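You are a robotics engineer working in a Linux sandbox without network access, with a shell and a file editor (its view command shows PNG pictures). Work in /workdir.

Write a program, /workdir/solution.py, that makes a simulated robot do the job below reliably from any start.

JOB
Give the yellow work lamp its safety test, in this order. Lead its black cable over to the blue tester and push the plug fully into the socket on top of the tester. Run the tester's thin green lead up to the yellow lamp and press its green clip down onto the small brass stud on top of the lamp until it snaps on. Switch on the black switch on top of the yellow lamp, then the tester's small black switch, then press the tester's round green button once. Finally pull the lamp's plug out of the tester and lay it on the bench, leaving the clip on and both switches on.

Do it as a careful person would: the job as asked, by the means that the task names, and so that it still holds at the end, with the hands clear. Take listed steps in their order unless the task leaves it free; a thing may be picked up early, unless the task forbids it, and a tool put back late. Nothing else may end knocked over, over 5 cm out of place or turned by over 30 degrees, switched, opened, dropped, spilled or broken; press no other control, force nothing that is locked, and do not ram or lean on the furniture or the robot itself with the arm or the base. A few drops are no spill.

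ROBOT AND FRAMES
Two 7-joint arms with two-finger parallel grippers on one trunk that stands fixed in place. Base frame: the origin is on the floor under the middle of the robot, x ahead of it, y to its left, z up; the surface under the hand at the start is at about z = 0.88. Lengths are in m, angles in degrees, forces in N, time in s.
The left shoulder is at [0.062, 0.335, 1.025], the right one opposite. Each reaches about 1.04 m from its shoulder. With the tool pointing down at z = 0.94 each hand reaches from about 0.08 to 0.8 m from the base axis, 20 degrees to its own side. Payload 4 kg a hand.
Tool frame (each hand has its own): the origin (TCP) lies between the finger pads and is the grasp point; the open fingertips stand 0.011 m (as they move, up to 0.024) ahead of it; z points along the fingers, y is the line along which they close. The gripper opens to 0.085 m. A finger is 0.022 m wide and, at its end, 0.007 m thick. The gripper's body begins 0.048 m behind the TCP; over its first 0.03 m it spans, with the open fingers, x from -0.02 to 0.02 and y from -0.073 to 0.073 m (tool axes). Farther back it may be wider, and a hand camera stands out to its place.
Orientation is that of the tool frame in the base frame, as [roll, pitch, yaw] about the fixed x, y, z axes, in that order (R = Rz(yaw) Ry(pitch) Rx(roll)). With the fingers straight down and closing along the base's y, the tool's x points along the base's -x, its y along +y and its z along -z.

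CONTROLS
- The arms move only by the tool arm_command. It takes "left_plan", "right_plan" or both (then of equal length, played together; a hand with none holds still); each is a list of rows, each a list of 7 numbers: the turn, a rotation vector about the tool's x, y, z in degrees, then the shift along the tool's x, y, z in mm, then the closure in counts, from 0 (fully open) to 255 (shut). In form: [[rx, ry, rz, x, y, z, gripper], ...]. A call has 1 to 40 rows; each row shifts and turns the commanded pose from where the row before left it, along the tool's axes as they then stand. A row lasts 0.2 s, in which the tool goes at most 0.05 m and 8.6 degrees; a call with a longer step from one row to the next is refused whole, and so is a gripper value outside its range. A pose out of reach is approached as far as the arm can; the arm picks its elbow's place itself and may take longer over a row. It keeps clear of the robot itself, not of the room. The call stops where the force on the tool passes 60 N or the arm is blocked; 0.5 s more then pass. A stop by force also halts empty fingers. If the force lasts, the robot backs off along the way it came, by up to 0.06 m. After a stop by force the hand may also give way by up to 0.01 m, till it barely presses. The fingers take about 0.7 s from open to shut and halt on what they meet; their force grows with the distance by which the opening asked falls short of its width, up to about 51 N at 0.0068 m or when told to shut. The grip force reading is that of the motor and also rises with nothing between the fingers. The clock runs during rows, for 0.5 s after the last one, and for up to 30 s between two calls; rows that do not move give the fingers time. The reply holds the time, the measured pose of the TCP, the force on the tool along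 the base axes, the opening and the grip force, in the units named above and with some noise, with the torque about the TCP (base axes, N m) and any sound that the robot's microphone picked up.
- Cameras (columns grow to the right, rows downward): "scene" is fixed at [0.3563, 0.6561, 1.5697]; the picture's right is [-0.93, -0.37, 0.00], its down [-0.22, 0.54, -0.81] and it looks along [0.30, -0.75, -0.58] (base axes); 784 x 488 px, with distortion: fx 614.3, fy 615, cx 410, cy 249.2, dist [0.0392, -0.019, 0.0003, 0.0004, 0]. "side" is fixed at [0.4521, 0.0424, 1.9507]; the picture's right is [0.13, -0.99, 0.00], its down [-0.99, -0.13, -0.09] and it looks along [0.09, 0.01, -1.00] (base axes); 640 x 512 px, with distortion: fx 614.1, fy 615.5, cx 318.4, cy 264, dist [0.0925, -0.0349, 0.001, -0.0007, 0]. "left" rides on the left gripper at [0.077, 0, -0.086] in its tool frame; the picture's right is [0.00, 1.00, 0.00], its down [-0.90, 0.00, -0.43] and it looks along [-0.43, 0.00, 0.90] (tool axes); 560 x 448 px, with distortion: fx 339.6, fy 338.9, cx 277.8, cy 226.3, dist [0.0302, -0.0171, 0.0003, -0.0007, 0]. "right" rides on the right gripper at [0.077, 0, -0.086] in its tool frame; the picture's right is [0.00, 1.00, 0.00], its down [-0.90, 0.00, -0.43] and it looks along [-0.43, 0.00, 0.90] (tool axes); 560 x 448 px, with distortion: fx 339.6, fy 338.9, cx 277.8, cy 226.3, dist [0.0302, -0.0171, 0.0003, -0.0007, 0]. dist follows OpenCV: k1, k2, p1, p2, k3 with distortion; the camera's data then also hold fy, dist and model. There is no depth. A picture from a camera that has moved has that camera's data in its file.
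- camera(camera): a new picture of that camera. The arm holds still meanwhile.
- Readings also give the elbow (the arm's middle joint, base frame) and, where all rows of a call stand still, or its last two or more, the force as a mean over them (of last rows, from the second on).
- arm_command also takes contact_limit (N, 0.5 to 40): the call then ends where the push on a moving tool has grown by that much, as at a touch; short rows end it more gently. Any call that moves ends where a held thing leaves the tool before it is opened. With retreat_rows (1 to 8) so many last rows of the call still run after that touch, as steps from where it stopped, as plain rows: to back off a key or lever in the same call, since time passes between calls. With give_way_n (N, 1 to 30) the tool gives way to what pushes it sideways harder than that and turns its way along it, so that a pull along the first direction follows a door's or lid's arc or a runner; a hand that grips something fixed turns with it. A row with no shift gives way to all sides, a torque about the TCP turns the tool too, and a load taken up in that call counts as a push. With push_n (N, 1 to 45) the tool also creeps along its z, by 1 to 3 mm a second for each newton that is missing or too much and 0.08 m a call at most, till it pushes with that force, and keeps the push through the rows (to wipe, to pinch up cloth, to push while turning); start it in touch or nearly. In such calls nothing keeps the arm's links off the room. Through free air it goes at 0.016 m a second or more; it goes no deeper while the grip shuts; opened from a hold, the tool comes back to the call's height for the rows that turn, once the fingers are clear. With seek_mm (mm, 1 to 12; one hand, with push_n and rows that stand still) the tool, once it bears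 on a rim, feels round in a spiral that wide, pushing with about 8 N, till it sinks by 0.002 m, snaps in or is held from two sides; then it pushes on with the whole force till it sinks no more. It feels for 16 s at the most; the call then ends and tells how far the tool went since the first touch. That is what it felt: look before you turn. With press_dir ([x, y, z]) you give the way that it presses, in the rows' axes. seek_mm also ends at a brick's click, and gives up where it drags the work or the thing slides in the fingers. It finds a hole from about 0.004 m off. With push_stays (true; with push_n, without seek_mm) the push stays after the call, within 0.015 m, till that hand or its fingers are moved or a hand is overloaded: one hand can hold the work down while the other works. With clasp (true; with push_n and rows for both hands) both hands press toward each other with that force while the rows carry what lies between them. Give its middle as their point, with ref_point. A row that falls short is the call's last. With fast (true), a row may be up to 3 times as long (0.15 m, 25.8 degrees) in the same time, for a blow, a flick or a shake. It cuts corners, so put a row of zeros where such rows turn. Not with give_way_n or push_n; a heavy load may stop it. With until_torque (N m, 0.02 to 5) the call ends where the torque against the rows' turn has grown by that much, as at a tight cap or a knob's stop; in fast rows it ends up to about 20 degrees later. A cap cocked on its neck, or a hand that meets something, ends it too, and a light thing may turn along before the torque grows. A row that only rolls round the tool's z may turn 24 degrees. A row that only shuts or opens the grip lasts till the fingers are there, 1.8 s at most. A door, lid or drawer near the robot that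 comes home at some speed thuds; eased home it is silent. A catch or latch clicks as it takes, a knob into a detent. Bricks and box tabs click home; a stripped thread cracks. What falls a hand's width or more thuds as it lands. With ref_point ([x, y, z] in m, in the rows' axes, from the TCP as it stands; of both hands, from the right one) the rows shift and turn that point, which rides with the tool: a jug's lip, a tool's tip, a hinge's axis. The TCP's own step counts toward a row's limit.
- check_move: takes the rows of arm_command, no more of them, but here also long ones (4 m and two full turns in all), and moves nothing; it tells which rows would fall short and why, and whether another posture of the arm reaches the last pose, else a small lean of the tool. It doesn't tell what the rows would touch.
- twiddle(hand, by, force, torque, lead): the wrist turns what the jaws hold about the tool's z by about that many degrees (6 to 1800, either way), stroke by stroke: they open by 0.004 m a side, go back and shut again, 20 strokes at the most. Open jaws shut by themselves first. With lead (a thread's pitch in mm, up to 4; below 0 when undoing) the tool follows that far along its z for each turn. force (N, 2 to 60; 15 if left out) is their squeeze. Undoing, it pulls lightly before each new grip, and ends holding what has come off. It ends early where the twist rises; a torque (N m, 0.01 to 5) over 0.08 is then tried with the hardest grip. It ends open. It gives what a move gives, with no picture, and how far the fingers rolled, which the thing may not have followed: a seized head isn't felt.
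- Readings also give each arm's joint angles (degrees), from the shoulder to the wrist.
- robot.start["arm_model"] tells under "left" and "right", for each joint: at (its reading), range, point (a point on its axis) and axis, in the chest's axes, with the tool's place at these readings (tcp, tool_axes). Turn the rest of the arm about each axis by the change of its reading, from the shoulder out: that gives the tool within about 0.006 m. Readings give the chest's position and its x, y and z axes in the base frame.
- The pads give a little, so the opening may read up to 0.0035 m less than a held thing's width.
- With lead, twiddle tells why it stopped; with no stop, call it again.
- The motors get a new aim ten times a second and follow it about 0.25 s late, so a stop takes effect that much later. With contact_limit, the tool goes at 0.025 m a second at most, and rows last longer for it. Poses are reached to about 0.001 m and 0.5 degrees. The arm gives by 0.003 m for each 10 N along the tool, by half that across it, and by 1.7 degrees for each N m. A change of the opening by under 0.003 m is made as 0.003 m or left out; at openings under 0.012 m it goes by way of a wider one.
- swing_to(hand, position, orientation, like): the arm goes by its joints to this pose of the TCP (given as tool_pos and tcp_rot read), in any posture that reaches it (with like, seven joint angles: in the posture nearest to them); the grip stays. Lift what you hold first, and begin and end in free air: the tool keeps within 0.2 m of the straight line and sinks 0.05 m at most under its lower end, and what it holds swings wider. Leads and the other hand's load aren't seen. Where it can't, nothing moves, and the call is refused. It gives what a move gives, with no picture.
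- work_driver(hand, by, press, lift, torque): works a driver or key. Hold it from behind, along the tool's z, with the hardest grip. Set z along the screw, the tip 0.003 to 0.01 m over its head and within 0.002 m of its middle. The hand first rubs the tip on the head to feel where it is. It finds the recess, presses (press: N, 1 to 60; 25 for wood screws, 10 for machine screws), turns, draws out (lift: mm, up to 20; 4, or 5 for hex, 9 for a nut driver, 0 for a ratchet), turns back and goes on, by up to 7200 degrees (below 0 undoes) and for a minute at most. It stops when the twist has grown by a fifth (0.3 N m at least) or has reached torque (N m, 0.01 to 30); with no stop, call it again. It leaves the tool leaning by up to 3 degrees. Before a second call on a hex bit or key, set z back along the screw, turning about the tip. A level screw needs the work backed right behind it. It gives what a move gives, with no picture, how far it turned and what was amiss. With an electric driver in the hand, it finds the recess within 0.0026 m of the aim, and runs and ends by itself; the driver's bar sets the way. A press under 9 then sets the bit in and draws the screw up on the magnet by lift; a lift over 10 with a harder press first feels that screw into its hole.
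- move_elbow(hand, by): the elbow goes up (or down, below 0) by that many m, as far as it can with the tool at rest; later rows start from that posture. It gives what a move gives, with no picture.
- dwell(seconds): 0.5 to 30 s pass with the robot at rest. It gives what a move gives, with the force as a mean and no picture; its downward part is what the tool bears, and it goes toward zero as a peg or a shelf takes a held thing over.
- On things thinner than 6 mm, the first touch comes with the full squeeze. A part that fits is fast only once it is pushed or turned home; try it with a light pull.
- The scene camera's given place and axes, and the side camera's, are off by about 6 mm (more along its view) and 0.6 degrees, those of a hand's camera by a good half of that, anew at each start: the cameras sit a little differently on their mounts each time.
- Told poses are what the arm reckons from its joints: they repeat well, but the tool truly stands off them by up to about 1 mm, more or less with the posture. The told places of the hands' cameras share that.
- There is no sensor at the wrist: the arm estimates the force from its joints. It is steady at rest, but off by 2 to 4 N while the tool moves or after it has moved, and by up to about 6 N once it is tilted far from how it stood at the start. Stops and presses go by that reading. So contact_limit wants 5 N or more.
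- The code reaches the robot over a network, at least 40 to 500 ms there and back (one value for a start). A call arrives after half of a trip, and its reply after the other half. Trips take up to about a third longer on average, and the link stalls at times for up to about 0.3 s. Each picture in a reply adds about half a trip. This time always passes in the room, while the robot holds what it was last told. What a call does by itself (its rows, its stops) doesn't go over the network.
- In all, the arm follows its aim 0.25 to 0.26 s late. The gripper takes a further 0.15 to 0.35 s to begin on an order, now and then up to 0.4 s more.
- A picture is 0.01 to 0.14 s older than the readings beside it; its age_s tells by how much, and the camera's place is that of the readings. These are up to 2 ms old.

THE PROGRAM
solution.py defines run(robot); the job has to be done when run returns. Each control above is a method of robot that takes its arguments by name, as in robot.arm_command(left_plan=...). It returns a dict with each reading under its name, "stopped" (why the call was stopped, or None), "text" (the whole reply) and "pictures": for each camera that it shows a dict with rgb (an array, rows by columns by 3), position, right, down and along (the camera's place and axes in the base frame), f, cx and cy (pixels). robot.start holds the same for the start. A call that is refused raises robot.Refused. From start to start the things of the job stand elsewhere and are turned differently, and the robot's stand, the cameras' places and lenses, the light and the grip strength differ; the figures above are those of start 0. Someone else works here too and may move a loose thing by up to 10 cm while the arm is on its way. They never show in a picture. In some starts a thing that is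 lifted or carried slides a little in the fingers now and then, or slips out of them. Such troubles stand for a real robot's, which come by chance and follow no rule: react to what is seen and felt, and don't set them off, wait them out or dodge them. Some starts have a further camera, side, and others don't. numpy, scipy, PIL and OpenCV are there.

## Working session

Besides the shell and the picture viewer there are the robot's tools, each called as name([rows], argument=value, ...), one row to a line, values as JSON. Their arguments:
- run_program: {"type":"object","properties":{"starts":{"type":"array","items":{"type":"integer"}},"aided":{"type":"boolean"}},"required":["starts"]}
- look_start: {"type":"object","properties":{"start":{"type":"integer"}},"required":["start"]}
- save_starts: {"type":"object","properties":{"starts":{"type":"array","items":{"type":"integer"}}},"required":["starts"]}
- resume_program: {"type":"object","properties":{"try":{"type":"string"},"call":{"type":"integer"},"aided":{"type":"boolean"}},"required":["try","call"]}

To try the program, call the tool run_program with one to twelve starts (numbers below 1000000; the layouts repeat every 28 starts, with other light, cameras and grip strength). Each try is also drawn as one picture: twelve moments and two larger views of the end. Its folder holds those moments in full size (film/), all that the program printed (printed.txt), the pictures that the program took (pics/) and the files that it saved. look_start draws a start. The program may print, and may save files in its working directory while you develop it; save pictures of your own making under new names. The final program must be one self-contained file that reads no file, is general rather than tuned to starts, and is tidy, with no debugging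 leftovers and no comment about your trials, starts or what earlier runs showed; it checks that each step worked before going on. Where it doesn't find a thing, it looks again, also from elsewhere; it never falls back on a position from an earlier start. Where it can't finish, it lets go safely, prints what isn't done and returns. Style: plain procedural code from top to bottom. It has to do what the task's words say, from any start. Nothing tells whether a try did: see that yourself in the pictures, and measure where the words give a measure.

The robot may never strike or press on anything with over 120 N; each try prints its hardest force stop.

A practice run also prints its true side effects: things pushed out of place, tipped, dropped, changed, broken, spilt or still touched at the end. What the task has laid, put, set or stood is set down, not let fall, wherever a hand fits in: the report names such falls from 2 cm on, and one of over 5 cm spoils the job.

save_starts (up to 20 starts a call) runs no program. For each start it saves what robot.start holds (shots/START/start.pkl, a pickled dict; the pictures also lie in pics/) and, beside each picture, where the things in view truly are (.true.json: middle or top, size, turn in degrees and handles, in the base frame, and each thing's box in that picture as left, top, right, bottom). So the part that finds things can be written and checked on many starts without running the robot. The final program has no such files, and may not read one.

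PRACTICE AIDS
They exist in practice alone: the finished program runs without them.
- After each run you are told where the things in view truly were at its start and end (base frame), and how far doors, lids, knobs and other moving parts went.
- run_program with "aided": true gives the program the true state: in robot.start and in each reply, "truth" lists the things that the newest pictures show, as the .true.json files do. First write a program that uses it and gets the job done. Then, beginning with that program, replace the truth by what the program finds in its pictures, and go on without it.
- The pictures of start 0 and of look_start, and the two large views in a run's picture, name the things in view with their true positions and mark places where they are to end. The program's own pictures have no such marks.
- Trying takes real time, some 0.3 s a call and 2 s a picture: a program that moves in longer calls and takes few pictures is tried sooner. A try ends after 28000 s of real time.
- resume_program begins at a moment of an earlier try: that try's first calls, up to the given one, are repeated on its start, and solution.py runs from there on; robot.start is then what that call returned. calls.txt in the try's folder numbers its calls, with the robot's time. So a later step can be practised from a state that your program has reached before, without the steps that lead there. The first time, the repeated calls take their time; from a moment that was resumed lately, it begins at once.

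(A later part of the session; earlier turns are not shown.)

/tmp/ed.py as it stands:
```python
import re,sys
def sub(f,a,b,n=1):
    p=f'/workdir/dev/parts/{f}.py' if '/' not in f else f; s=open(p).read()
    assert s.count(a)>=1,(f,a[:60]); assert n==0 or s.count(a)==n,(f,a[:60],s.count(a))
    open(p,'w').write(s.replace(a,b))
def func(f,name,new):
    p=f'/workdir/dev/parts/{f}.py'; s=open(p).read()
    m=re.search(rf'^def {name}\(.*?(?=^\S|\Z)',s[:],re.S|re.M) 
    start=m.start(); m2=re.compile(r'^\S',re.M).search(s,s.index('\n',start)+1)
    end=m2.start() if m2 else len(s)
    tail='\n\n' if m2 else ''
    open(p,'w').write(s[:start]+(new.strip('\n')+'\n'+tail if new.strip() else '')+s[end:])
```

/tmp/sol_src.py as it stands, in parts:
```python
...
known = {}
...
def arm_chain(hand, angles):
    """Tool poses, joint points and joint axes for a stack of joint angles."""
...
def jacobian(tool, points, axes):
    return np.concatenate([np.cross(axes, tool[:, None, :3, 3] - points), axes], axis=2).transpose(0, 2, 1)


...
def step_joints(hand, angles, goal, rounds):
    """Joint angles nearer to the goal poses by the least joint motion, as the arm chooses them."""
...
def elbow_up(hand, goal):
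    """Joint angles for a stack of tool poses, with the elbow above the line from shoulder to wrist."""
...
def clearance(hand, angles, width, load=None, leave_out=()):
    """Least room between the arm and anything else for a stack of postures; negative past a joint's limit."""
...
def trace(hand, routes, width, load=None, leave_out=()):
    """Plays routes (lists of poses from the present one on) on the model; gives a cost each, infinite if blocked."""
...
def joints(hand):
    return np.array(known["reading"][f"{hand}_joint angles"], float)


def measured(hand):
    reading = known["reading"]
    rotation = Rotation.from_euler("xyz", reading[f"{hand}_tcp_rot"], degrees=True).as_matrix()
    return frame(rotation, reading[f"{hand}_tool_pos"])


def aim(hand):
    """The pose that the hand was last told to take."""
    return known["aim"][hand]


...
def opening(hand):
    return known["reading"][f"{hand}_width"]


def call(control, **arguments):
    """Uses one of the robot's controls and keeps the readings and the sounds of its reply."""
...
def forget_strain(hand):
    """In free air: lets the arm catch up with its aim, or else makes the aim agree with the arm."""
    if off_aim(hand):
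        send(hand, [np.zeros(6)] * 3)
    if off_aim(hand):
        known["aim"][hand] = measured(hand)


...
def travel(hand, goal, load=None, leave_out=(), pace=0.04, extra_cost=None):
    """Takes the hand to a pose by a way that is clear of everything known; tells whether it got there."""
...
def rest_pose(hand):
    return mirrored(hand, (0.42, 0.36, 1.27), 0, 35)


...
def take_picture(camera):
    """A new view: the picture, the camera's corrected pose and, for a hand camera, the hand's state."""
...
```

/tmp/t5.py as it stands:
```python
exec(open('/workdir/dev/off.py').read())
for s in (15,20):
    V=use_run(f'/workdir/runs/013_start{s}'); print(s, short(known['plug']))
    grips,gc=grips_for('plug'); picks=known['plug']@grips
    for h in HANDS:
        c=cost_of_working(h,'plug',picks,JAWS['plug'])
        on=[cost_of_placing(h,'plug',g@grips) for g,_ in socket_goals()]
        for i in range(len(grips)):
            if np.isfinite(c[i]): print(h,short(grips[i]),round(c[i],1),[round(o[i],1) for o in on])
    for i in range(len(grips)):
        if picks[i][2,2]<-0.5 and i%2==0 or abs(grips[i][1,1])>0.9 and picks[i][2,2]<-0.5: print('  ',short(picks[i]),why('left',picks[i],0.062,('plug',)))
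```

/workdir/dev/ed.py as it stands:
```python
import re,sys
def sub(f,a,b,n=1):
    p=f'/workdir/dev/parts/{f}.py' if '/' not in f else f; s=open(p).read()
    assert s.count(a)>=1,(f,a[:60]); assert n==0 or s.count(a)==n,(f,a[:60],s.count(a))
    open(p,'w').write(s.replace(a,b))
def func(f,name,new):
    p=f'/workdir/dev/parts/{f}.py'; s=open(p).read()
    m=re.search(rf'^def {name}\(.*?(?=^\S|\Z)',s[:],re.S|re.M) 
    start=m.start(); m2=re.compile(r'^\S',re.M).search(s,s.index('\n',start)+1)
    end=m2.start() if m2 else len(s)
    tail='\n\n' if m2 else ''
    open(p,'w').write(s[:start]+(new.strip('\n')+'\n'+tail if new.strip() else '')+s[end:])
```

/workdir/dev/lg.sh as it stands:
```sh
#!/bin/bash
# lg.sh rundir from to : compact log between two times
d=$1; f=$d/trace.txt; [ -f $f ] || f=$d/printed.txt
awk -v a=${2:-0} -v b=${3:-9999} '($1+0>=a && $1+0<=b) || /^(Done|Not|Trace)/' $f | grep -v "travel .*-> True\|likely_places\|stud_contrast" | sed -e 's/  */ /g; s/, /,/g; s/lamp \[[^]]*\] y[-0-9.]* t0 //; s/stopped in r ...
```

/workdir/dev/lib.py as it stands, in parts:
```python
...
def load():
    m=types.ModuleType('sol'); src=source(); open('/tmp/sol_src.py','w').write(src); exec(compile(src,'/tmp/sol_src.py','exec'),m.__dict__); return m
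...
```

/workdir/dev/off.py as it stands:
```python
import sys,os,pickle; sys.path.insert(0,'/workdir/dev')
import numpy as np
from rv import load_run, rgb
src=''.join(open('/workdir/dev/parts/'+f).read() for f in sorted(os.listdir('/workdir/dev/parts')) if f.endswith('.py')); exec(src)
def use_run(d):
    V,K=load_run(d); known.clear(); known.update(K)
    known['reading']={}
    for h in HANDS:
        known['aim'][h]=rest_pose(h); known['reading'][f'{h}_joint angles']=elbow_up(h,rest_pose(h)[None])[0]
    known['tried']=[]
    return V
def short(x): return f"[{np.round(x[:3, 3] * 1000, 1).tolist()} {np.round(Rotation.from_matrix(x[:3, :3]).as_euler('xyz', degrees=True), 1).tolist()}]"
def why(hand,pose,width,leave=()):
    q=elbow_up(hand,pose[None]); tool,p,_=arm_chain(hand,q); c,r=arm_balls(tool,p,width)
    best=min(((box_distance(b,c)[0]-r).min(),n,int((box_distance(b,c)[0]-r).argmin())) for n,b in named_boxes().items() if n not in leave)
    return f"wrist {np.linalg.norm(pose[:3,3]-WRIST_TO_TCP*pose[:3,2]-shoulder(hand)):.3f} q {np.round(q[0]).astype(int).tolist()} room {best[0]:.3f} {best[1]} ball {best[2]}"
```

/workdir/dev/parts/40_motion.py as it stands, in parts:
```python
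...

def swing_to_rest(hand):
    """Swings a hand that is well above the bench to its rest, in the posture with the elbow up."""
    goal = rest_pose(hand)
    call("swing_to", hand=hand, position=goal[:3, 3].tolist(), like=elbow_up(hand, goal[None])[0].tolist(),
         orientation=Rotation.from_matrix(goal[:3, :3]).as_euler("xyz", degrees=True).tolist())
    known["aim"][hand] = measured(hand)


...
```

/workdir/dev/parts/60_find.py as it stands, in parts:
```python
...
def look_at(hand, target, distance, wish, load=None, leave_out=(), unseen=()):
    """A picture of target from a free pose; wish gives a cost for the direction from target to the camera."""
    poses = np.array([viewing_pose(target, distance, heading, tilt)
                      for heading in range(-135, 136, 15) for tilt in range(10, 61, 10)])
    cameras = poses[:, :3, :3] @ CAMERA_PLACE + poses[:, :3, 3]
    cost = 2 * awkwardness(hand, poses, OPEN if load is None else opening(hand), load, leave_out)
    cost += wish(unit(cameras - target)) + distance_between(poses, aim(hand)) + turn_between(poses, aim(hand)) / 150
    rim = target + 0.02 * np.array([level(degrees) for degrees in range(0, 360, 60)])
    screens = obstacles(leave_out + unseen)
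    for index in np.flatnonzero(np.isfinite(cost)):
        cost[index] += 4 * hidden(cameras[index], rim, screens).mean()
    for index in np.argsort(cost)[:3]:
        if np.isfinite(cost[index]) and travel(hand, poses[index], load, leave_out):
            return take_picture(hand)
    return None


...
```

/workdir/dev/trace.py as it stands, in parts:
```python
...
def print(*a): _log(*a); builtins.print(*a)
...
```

```bash
cd /workdir; python3 /tmp/st2.py; python3 /tmp/t5.py | head -70; python3 - <<'E'
import json,glob
for s in range(28):
    t=json.load(open(glob.glob(f'/workdir/shots/{s}/pics/*scene.true.json')[0]))
    t=t if isinstance(t,list) else t.get('things',t)
    d={x['name']:x for x in t}
    if s==0: print(list(d))
    print(s,[(n.split()[-1],x.get('centre'),x.get('yaw'),x.get('tilt')) for n,x in d.items() if n in ('yellow task lamp plug','green earth clip','yellow task lamp') or 'socket' in n and 'wall' not in n])
E
```

```text
X 0.65 lean 10 | -45: 28N j2 dz-48 | -30: 26N j2 dz-21 | -15: 24N j2 dz-5 | 0: 23N j2 dz0 | 15: 23N j2 dz-7 | 30: 25N j2 dz-26 | 45: 26N j2 dz-54 
X 0.65 lean 20 | -45: 37N j2 dz-56 | -30: 33N j2 dz-25 | -15: 28N j2 dz-6 | 0: 26N j2 dz0 | 15: 27N j2 dz-8 | 30: 30N j2 dz-30 | 45: 32N j2 dz-63 
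-45 [ 61.  39.  74.  95. -51.  49.  26.] [ 0.198 -0.098  1.348]
-30 [ 54.  31.  57.  95. -34.  40.  13.] [ 0.196 -0.156  1.383]
-15 [ 39.  25.  32.  94. -11.  35.  -6.] [ 0.204 -0.221  1.405]
0 [ 17.  23.  -0.  93.  15.  36. -28.] [ 0.221 -0.286  1.411]
15 [ -4.  27. -31.  92.  38.  41. -45.] [ 0.246 -0.348  1.402]
30 [-17.  34. -54.  92.  55.  50. -57.] [ 0.277 -0.403  1.378]
45 [-23.  42. -71.  92.  69.  61. -65.] [ 0.313 -0.447  1.341]
X 0.65 lean 30 | -45: 47N j6 dz-63 | -30: 43N j2 dz-28 | -15: 34N j2 dz-6 | 0: 29N j2 dz0 | 15: 31N j2 dz-9 | 30: 35N j2 dz-33 | 45: 37N j2 dz-70 
X 0.65 lean 40 | -45: 42N j6 dz-69 | -30: 34N j6 dz-31 | -15: 31N j6 dz-7 | 0: 31N j2 dz0 | 15: 34N j2 dz-10 | 30: 39N j2 dz-36 | 45: 39N j5 dz-77 
X 0.6 lean 10 | -45: 39N j2 dz-54 | -30: 35N j2 dz-24 | -15: 31N j2 dz-5 | 0: 29N j2 dz0 | 15: 30N j2 dz-8 | 30: 33N j2 dz-29 | 45: 35N j2 dz-61 
X 0.6 lean 20 | -45: 53N j2 dz-61 | -30: 47N j2 dz-27 | -15: 37N j2 dz-6 | 0: 32N j2 dz0 | 15: 35N j2 dz-9 | 30: 40N j2 dz-32 | 45: 43N j2 dz-67 
X 0.6 lean 30 | -45: 49N j6 dz-66 | -30: 43N j6 dz-29 | -15: 42N j6 dz-7 | 0: 35N j2 dz0 | 15: 40N j2 dz-9 | 30: 47N j2 dz-34 | 45: 50N j2 dz-73 
X 0.6 lean 40 | -45: 44N j6 dz-71 | -30: 35N j6 dz-31 | -15: 32N j6 dz-7 | 0: 38N j2 dz0 | 15: 44N j2 dz-10 | 30: 47N j5 dz-37 | 45: 37N j5 dz-78 
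X 0.55 lean 10 | -45: 56N j2 dz-59 | -30: 50N j2 dz-26 | -15: 41N j2 dz-6 | 0: 36N j2 dz0 | 15: 39N j2 dz-8 | 30: 45N j2 dz-31 | 45: 48N j2 dz-65 
X 0.55 lean 20 | -45: 72N j6 dz-63 | -30: 67N j6 dz-28 | -15: 52N j2 dz-6 | 0: 40N j2 dz0 | 15: 45N j2 dz-9 | 30: 54N j2 dz-33 | 45: 58N j2 dz-69 
X 0.55 lean 30 | -45: 49N j6 dz-67 | -30: 43N j6 dz-30 | -15: 43N j6 dz-7 | 0: 43N j2 dz0 | 15: 53N j2 dz-9 | 30: 62N j5 dz-34 | 45: 50N j5 dz-73 
X 0.55 lean 40 | -45: 45N j6 dz-71 | -30: 34N j6 dz-32 | -15: 34N j6 dz-7 | 0: 46N j2 dz0 | 15: 59N j2 dz-10 | 30: 45N j5 dz-36 | 45: 36N j5 dz-77 
15 [[795.3, 186.4, 910.7] [-2.2, 0.0, -39.9]]
   [[776.3, 203.0, 925.3] [-175.6, 59.9, 143.9]] wrist 0.516 q [-5, 47, 0, 91, -100, 40, -52] room -0.070 other lamp head ball 9
   [[804.4, 197.2, 921.7] [-179.9, 52.2, 50.2]] wrist 0.904 q [-6, 90, 2, -13, -46, 132, -68] room -0.049 other lamp switch ball 38
   [[813.0, 172.6, 929.5] [176.6, 50.0, -42.5]] wrist 0.992 q [21, 89, -2, -13, 26, 148, 36] room -0.049 lamp head ball 28
   [[778.6, 201.2, 929.5] [-176.6, 49.9, 142.7]] wrist 0.549 q [-3, 45, 0, 84, -73, 34, -80] room -0.060 other lamp head ball 9
   [[802.6, 195.0, 923.2] [-180.0, 42.2, 50.2]] wrist 0.882 q [-3, 87, 2, -13, -37, 129, -65] room -0.033 other lamp switch ball 38
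   [[810.3, 175.0, 933.1] [177.2, 40.0, -41.7]] wrist 0.959 q [19, 87, -1, -13, 18, 142, 34] room -0.051 lamp head ball 9
   [[781.5, 199.0, 933.1] [-177.2, 39.9, 142.0]] wrist 0.590 q [-1, 45, 0, 73, -44, 39, -110] room -0.046 other lamp head ball 9
   [[800.7, 192.7, 923.9] [-180.0, 32.2, 50.2]] wrist 0.859 q [0, 85, 1, -13, -28, 126, -63] room -0.012 other lamp yoke ball 19
   [[798.8, 190.5, 923.9] [-180.0, 22.2, 50.2]] wrist 0.834 q [3, 83, 1, -13, -20, 122, -61] room -0.003 bench ball 3
   [[797.1, 188.4, 923.2] [-180.0, 12.2, 50.1]] wrist 0.807 q [7, 81, 1, -13, -11, 118, -61] room 0.004 bench ball 3
   [[795.6, 186.7, 921.7] [-180.0, 2.2, 50.1]] wrist 0.781 q [10, 80, 1, -13, -2, 114, -61] room 0.010 bench ball 3
   [[794.2, 185.0, 923.4] [-180.0, -7.8, 50.1]] wrist 0.756 q [14, 80, 1, -13, 7, 110, -61] room 0.011 lamp head ball 25
   [[792.6, 183.0, 924.3] [-180.0, -17.8, 50.1]] wrist 0.732 q [18, 71, 0, 8, 16, 94, -66] room -0.006 lamp head ball 25
   [[790.7, 180.8, 924.5] [-180.0, -27.8, 50.1]] wrist 0.710 q [22, 63, 0, 30, 27, 79, -76] room -0.024 lamp head ball 25
   [[788.7, 178.4, 924.0] [-180.0, -37.8, 50.1]] wrist 0.691 q [26, 61, 0, 40, 39, 73, -86] room -0.047 lamp switch ball 27
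   [[781.5, 199.0, 933.1] [177.2, -39.9, -38.0]] wrist 0.590 q [-1, 45, 0, 73, -44, 39, 70] room -0.022 other lamp head ball 27
   [[810.3, 175.0, 933.1] [-177.2, -40.0, 138.3]] wrist 0.959 q [19, 87, -1, -13, 18, 142, -146] room -0.022 lamp head ball 27
   [[786.9, 176.2, 922.7] [-180.0, -47.8, 50.1]] wrist 0.675 q [30, 61, 0, 47, 51, 70, -97] room -0.059 lamp head ball 26
   [[778.6, 201.2, 929.5] [176.6, -49.9, -37.3]] wrist 0.549 q [-3, 45, 0, 84, -73, 34, 100] room -0.044 other lamp head ball 27
   [[813.0, 172.6, 929.5] [-176.6, -50.0, 137.5]] wrist 0.992 q [21, 89, -2, -13, 26, 148, -144] room -0.050 lamp head ball 28
   [[785.1, 174.1, 920.7] [-179.9, -57.8, 50.1]] wrist 0.665 q [33, 63, 0, 51, 62, 71, -108] room -0.072 lamp head ball 26
   [[776.3, 203.0, 925.3] [175.6, -59.9, -36.1]] wrist 0.516 q [-5, 47, 0, 91, -100, 40, 128] room -0.057 other lamp head ball 28
20 [[738.1, 132.0, 901.4] [1.6, 72.6, -142.8]]
   [[736.9, 131.4, 930.6] [179.5, -2.6, 35.7]] wrist 0.732 q [17, 66, 0, 17, 2, 96, -53] room -0.000 lamp head ball 8
   [[732.8, 128.5, 929.9] [179.5, -12.6, 35.8]] wrist 0.698 q [21, 56, 0, 39, 11, 78, -58] room -0.013 lamp head ball 8
   [[728.9, 125.6, 928.3] [179.5, -22.6, 35.9]] wrist 0.665 q [25, 51, 0, 53, 21, 66, -68] room -0.025 lamp yoke ball 8
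   [[725.2, 123.0, 926.0] [179.4, -32.6, 36.0]] wrist 0.635 q [30, 49, 0, 63, 35, 58, -82] room -0.033 lamp yoke ball 8
   [[725.2, 123.0, 926.0] [-179.4, 32.6, -144.0]] wrist 0.635 q [30, 49, 0, 63, 35, 58, 98] room -0.033 lamp yoke ball 19
   [[728.9, 125.6, 928.3] [-179.5, 22.6, -144.1]] wrist 0.665 q [25, 51, 0, 53, 21, 66, 112] room -0.025 lamp yoke ball 19
   [[732.8, 128.5, 929.9] [-179.5, 12.6, -144.2]] wrist 0.698 q [21, 56, 0, 39, 11, 78, 122] room -0.013 lamp head ball 19
   [[736.9, 131.4, 930.6] [-179.5, 2.6, -144.3]] wrist 0.732 q [17, 66, 0, 17, 2, 96, 127] room -0.000 lamp head ball 19
['yellow task lamp plug', 'test outlet on top of the appliance tester', 'yellow task lamp', 'yellow task lamp switch', 'appliance tester power switch', 'appliance tester test button', 'voltage pen switch', 'voltage pen', 'heat gun dial', 'earth test lead', 'electrician bench second drawer', 'white flex offcut', 'green earth clip', 'heat gun lead']
0 [('plug', [0.871, 0.069, 0.902], 174.0, 15), ('lamp', [0.613, 0.248, 0.967], 11.0, 0), ('clip', [0.52, 0.12, 0.897], -90.0, 0)]
1 [('plug', [0.926, 0.038, 0.902], -175.0, 1), ('lamp', [0.545, 0.397, 0.967], 105.0, 0)]
2 [('plug', [0.744, 0.128, 0.902], 169.0, 3), ('lamp', [0.548, 0.254, 0.967], -26.0, 0), ('clip', [0.47, 0.12, 0.897], -90.0, 0)]
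3 [('plug', [0.685, 0.065, 0.902], -36.0, 1), ('lamp', [0.598, 0.276, 0.967], 106.0, 0), ('clip', [0.459, 0.117, 0.897], -94.0, 0)]
4 [('plug', [0.752, 0.047, 0.902], 173.0, 1), ('lamp', [0.614, 0.165, 0.967], -173.0, 0), ('clip', [0.47, 0.17, 0.897], -90.0, 0)]
5 [('plug', [0.786, -0.051, 0.902], -103.0, 2), ('lamp', [0.434, 0.33, 0.967], -139.0, 0), ('clip', [0.47, 0.07, 0.897], -90.0, 0)]
6 [('plug', [0.901, 0.158, 0.901], -162.0, 20), ('lamp', [0.494, 0.356, 0.967], -163.0, 0)]
7 [('plug', [0.822, 0.161, 0.902], -116.0, 0), ('lamp', [0.55, 0.272, 0.967], 169.0, 0), ('clip', [0.47, 0.12, 0.897], -90.0, 0)]
8 [('plug', [0.879, 0.124, 0.902], 178.0, 17), ('lamp', [0.539, 0.28, 0.967], 72.0, 0)]
9 [('plug', [0.708, 0.065, 0.9], 81.0, 27), ('lamp', [0.503, 0.35, 0.967], 1.0, 0)]
10 [('plug', [0.792, -0.186, 0.9], -58.0, 27), ('lamp', [0.555, 0.208, 0.967], 13.0, 0), ('clip', [0.52, 0.07, 0.897], -90.0, 0)]
11 [('plug', [0.918, -0.083, 0.902], -173.0, 2), ('lamp', [0.882, 0.081, 0.967], 83.0, 0), ('clip', [0.57, 0.07, 0.897], -90.0, 0)]
12 [('plug', [0.788, 0.187, 0.902], 7.0, 2), ('lamp', [0.628, 0.284, 0.967], 110.0, 0), ('clip', [0.47, 0.17, 0.897], -90.0, 0)]
13 [('plug', [0.706, -0.009, 0.901], 52.0, 18), ('lamp', [0.61, 0.126, 0.967], 88.0, 0), ('clip', [0.47, 0.12, 0.897], -90.0, 0)]
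14 [('plug', [0.794, -0.053, 0.902], 81.0, 16), ('lamp', [0.696, 0.152, 0.967], 108.0, 0), ('clip', [0.57, 0.07, 0.897], -90.0, 0)]
15 [('plug', [0.796, 0.187, 0.902], -40.0, 1), ('lamp', [0.718, 0.075, 0.967], 167.0, 0), ('clip', [0.52, 0.07, 0.897], -90.0, 0)]
16 [('plug', [0.748, 0.105, 0.902], 11.0, 0), ('lamp', [0.867, 0.073, 0.967], 110.0, 0), ('clip', [0.57, 0.12, 0.897], -90.0, 0)]
17 [('plug', [0.797, 0.086, 0.902], 80.0, 1), ('lamp', [0.553, 0.233, 0.967], -173.0, 0), ('clip', [0.47, 0.12, 0.897], -90.0, 0)]
18 [('plug', [0.904, -0.046, 0.902], 156.0, 17), ('lamp', [0.55, 0.278, 0.967], 0.0, 0)]
19 [('plug', [0.792, 0.241, 0.902], 73.0, 8), ('lamp', [0.746, 0.103, 0.967], -162.0, 0), ('clip', [0.47, 0.12, 0.897], -90.0, 0)]
20 [('plug', [0.742, 0.139, 0.898], -145.0, 70), ('lamp', [0.765, 0.007, 0.967], -55.0, 0), ('clip', [0.47, 0.07, 0.897], -90.0, 0)]
21 [('plug', [0.813, -0.071, 0.902], 161.0, 12), ('lamp', [0.409, 0.338, 0.967], 9.0, 0), ('clip', [0.47, 0.12, 0.897], -90.0, 0)]
22 [('plug', [0.833, -0.133, 0.902], -99.0, 1), ('lamp', [0.846, 0.197, 0.967], -6.0, 0), ('clip', [0.52, 0.12, 0.897], -90.0, 0)]
23 [('plug', [0.782, -0.098, 0.902], -144.0, 8), ('lamp', [0.477, 0.39, 0.967], 109.0, 0)]
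24 [('plug', [0.875, -0.052, 0.902], -24.0, 7), ('lamp', [0.664, 0.236, 0.967], 126.0, 0), ('clip', [0.52, 0.12, 0.897], -90.0, 0)]
25 [('plug', [0.9, -0.088, 0.902], -109.0, 0), ('lamp', [0.526, 0.259, 0.967], 91.0, 0), ('clip', [0.57, 0.07, 0.897], -90.0, 0)]
26 [('plug', [0.735, 0.128, 0.902], -115.0, 2), ('lamp', [0.529, 0.165, 0.967], -178.0, 0), ('clip', [0.47, 0.07, 0.897], -90.0, 0)]
27 [('plug', [0.865, 0.073, 0.902], 24.0, 7), ('lamp', [0.498, 0.218, 0.967], 169.0, 0), ('clip', [0.52, 0.12, 0.897], -90.0, 0)]
```

```bash
cd /workdir; cp -r dev/parts dev/parts_013; cat > /tmp/e1.py <<'E'
import sys; sys.path.insert(0,'/workdir/dev')
from ed import *
# ---- motion
func('40_motion','swing_to_rest','''
def swing(hand, goal, angles):
    """Takes the hand to a pose by its joints, in the posture nearest to these angles, if the arm can."""
    orientation = Rotation.from_matrix(goal[:3, :3]).as_euler("xyz", degrees=True)
    try:
        call("swing_to", hand=hand, position=goal[:3, 3].tolist(), orientation=orientation.tolist(), like=angles.tolist())
    except known["robot"].Refused:
        return
    known["aim"][hand] = measured(hand) if known["reading"]["stopped"] else goal


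def swing_to_rest(hand):
    """Swings a hand that is well above the bench to its rest, in the posture with the elbow up."""
    swing(hand, rest_pose(hand), elbow_up(hand, rest_pose(hand)[None])[0])
    forget_strain(hand)


def swing_elbow_in(hand):
    """Swings the elbow inward with the tool at rest; that shares an upward pull out among the shoulder's joints."""
    goal, angles = aim(hand), joints(hand)[None]
    upright = elbow_up(hand, goal[None])[0]
    for _ in range(6):
        for _ in range(4):
            free = np.linalg.svd(jacobian(*arm_chain(hand, angles))[0])[2][-1]
            angles = step_joints(hand, angles + 6 * np.sign(free[0]) * free, goal[None], 2)
        if joints(hand)[0] - upright[0] > 41 or clearance(hand, angles, opening(hand))[0] < 0.005:
            break
        swing(hand, goal, angles[0])
    forget_strain(hand)
''')
# ---- finding
sub('60_find','''    for index in np.argsort(cost)[:3]:
        if np.isfinite(cost[index]) and travel(hand, poses[index], load, leave_out):
            return take_picture(hand)
    return None
''','''    for index in np.argsort(cost)[:min(3, np.isfinite(cost).sum())]:
        before = known["reading"]
        if travel(hand, poses[index], load, leave_out):
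            return take_picture(hand)
        if known["reading"]["stopped"] and known["reading"] is not before:
            break
    return None
''')
E
python3 /tmp/e1.py; bash dev/lg.sh runs/013_start3 60 130 | head -90; python3 - <<'E'
import sys; sys.path.insert(0,'/workdir/dev')
import glob,re
for f in sorted(glob.glob('/workdir/runs/01[123]_*/trace.txt')):
    L=open(f).read().split('\n'); out=[]
    for i,l in enumerate(L):
        if re.search(r'take_hold -> (left|right)',l):
            out.append(re.search(r' w ([\d.]+)',L[i-1]).group(1))
    print(f.split('/')[-2],out)
E
```

```text
Done: find the tester and the lamp
 62.1 #30 arm_c R 13 {'contact_limit': 12} [682.3,60.2,923] [-176.5,-21.6,53.3] q [21,53,-14,51,-1,59,26] F [2,-0.6,2.4] w 0.062 
 64.0 #31 arm_c R 1 [682.2,60,923.6] [-176.7,-21.9,53.4] q [21,53,-14,52,-1,58,26] F [-0.2,0.4,1.1] w 0.0369 
 64.0 take_hold -> right cpu 1.2
 64.0 insert_plug right
 65.8 #32 arm_c R 6 [676.9,50,974.8] [-176.7,-21.9,53.3] q [21,50,-14,49,-2,64,26] F [2.1,0.9,0.4] w 0.0369 
 65.8 best_goal right plug G -> [[549.2,-193.2,988.9] [-0,-0,-90.1]]
 65.8 lead_round_lamp right [[549.2,-193.2,988.9] [-0,-0,-90.1]]
 65.8 lead_round_lamp -> True
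 70.2 #33 arm_c R 17 [545.7,-194.6,1044.5] [179.8,-20,0.1] q [24,14,6,94,6,53,-21] F [1.8,0.7,-0.7] w 0.0369 
 74.7 #34 arm_c L 16 [580.8,-80,1104.5] [-179.4,-59.8,-105.7] q [14,46,-2,55,-59,84,100] F [0.4,-0.6,-0.3] w 0.0853 
 74.7 #35 pic left plug [0.552,-0.195,1.023] y-90.0 t3 clip [0.459,0.117,0.897] y-94.0 t0
 74.7 #36 pic right plug [0.552,-0.195,1.023] y-90.0 t3 clip [0.459,0.117,0.897] y-94.0 t0
 74.7 fit (v36,v35) [[550.7,-194.2,1031] [0,-0.2,-89.9]] -> ([[551.8,-193.5,1032.8] [-0.4,-3,-89.7]],0.645)
 76.2 #37 arm_c R 3 [544.6,-196,1024.5] [-177.2,-20.7,-1.2] q [22,14,6,98,3,47,-19] F [0.4,1.5,3.1] w 0.0369 
 77.2 #38 arm_c R 2 [542.9,-194.3,1023.8] [-177.4,-20.2,-1.1] q [22,14,6,98,3,48,-20] F [1.5,1,0.2] w 0.0369 
 77.2 push_plug_home right
 79.5 #39 arm_c R 14 {'contact_limit': 8} [544,-195.3,1012.7] [-177.5,-20.7,-1.2] q [23,15,6,100,4,45,-20] F [4,-2.1,1.3] w 0.0369 ['STOP 9 (right hand)
 81.5 #40 arm_c R 7 {'push_n': 25} [543.4,-196,1004.5] [-177.2,-21,-1.3] q [22,15,6,101,4,43,-20] F [-2.5,-5.2,23.3] w 0.0364 
 83.5 #41 arm_c R 7 {'push_n': 45} [543.2,-195.9,1001.1] [-177.6,-21.6,-1.1] q [23,15,6,102,4,42,-21] F [-9.5,-6.5,43.8] w 0.0364 
 85.5 #42 arm_c R 7 [543.1,-195.8,1001] [-177.7,-21.8,-1.1] q [23,15,6,102,4,42,-21] F [-11.9,-7.1,51.5] w 0.036 
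 87.1 #43 arm_c R 5 {'push_n': 2} [543.9,-195.6,1001] [-177.7,-20.6,-1.2] q [23,16,6,101,4,44,-20] F [4.3,-3,1.2] w 0.036 
 89.0 #44 arm_c R 1 [543.9,-195.6,1001] [-177.8,-20.6,-1.1] q [23,16,6,101,4,44,-20] F [1.6,-1.1,2.5] w 0.054 
 90.8 #45 arm_c R 6 [527.8,-196.5,1058.5] [-177.2,-20.5,-1.3] q [23,10,5,96,4,53,-20] F [0.7,-0.3,1.1] w 0.054 
 90.8 push_plug_home -> True
 90.8 insert_plug -> True cpu 1.1
 90.8 #46 pic left plug [0.55,-0.195,0.98] y-90.0 t1 clip [0.459,0.117,0.897] y-94.0 t0
 90.8 #47 pic right plug [0.55,-0.195,0.98] y-90.0 t1 clip [0.459,0.117,0.897] y-94.0 t0
 90.8 fit (v46,v47) [[550,-194.4,989.5] [0.2,-0.7,-90.3]] (16,10,6..5) -> ([[550.1,-194.9,990.9] [-1.1,-3.6,-90.1]],0.717)
 90.8 press_on_plug
 95.6 #48 arm_c L 17 [419.2,360.6,1270.5] [-179.8,-35.4,0] q [-10,-16,0,89,-6,72,10] F [1.2,-1.7,-1.1] w 0.0853 
 97.4 #49 arm_c R 4 [549.9,-193.7,1078.1] [-179.4,0.3,0.3] q [18,28,5,64,-3,88,-13] F [3.2,1.7,1.9] w 0.0 
 98.8 #50 arm_c R 4 [549.3,-193.6,1038.3] [-179.4,0.3,0.3] q [18,28,5,71,-3,81,-13] F [-0.1,0.9,1.8] w 0.0 
 101.0 #51 arm_c R 12 {'contact_limit': 10} [549.5,-192.7,1026.8] [-179.3,0,0.3] q [18,28,5,73,-3,79,-13] F [0.4,1.5,1.5] w 0.0 ['STOP 8 (right hand)
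 103.0 #52 arm_c R 7 {'push_n': 25} [549.7,-191.9,1024.5] [-179.2,-0.1,0.3] q [18,28,5,73,-3,78,-13] F [-2.7,0.3,24] w 0.0 ['heard: snap']
 104.6 #53 arm_c R 5 {'push_n': 2} [550,-192.2,1024.7] [-179.3,0.4,0.4] q [18,28,5,72,-3,79,-13] F [1.2,2,3.3] w 0.0 
 106.2 #54 arm_c R 5 [549.6,-193.4,1094.6] [-179.4,0.4,0.3] q [18,28,5,61,-3,92,-13] F [1.9,2,0.5] w 0.0 
 106.2 press_on_plug -> None cpu 1.0
 106.2 #55 pic left plug [0.55,-0.195,0.979] y-90.0 t0 lamp [0.598,0.276,0.967] y106.0 t0
 106.2 #56 pic right plug [0.55,-0.195,0.979] y-90.0 t0 lamp [0.598,0.276,0.967] y106.0 t0
 106.2 fit (v55,v56) [[549.2,-193.2,988.9] [-0,-0,-90.1]] (16,10,6..5) -> ([[549.9,-193.7,987.6] [-0.2,0.1,-89.9]],0.785)
Done: plug the lamp into the tester
 106.2 find_loose clip
 111.5 #57 arm_c L 13 [416.3,106.9,988] [180,-20.6,15.2] q [18,14,-33,108,33,55,-82] F [1.7,0.5,-1.5] w 0.0853 
 111.5 #58 pic left plug [0.55,-0.195,0.979] y-90.0 t0 clip [0.459,0.117,0.897] y-94.0 t0
 114.6 #59 arm_c L 10 [392.5,52.5,938.1] [179.3,-60.5,45.6] q [66,44,-11,97,55,88,-149] F [0.8,0.7,-0.3] w 0.0853 
 114.6 #60 pic left plug [0.55,-0.195,0.979] y-90.0 t0 clip [0.459,0.117,0.897] y-94.0 t0
 114.6 pose_in (v58,v60) clip [0.461,0.121,0.896] -> ([[458.7,117.4,897.5] [-1,-1,-95.2]],0.846)
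 114.6 cable_near (v58,v60) [0.459,0.117,0.898] -> arr(451,3)
 114.6 find_loose -> True cpu 2.8
 114.6 take_hold clip G
 114.6 plan_carry clip G -> ((left,[[-7.9,-2.9,20.5] [180,-30,20]]),(left,[[-4,-3.4,20.5] [180,-20,40]]),(left,[[-0.4,-2.4,19.7] [180,-10,80]])..50)
 121.9 #61 arm_c L 18 [451.4,154.4,964.8] [178.9,-30.8,-74.3] q [-44,31,-67,113,3,38,57] F [0.5,-1.8,0.9] w 0.0416 
 121.9 ELBOW OFF 0.142 predicted [-7,16,-13,113,-36,47,94]
 124.1 #62 move_ L 0 [451.1,154.1,964.8] [178.9,-30.7,-74.3] q [-20,18,-30,113,-30,43,88] F [0.4,-0.7,1] w 0.0416 
 124.1 #63 pic left plug [0.55,-0.195,0.979] y-90.0 t0 clip [0.459,0.117,0.897] y-94.0 t0
 124.1 fit (v63) [[458.7,117.4,897.5] [-1,-1,-95.2]] (14,8,5..5) -> ([[458.8,115.7,897.2] [-1.1,-1.6,-96.1]],0.690)
 127.7 #64 arm_c L 14 {'contact_limit': 12} [458.2,125.2,917.5] [178.8,-31.2,-75.3] q [-16,25,-31,115,-30,33,88] F [0.3,0.4,0.2] w 0.0416 
Not done: snap the clip onto the stud
Not done: switch the lamp on
Not done: switch the tester on
Not done: press the test button
Not done: unplug the lamp and lay the plug on the bench
013_start1 ['0.04', '0.0223', '0.036', '0.036', '0.036', '0.036', '0.036', '0.0364']
013_start13 ['0.0361', '0.022', '0.0361']
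013_start15 []
013_start18 ['0.0404', '0.0224', '0.036']
013_start19 ['0.0365']
013_start20 []
013_start21 ['0.04', '0.022', '0.0364']
013_start23 ['0.0359', '0.0359', '0.0219', '0.0359']
013_start26 ['0.0404', '0.0223', '0.036']
013_start27 ['0.036', '0.0221', '0.036']
013_start3 ['0.0369', '0.026', '0.022']
013_start8 ['0.0405', '0.0224', '0.0359', '0.0359', '0.0359', '0.0359', '0.0359', '0.0359']
```

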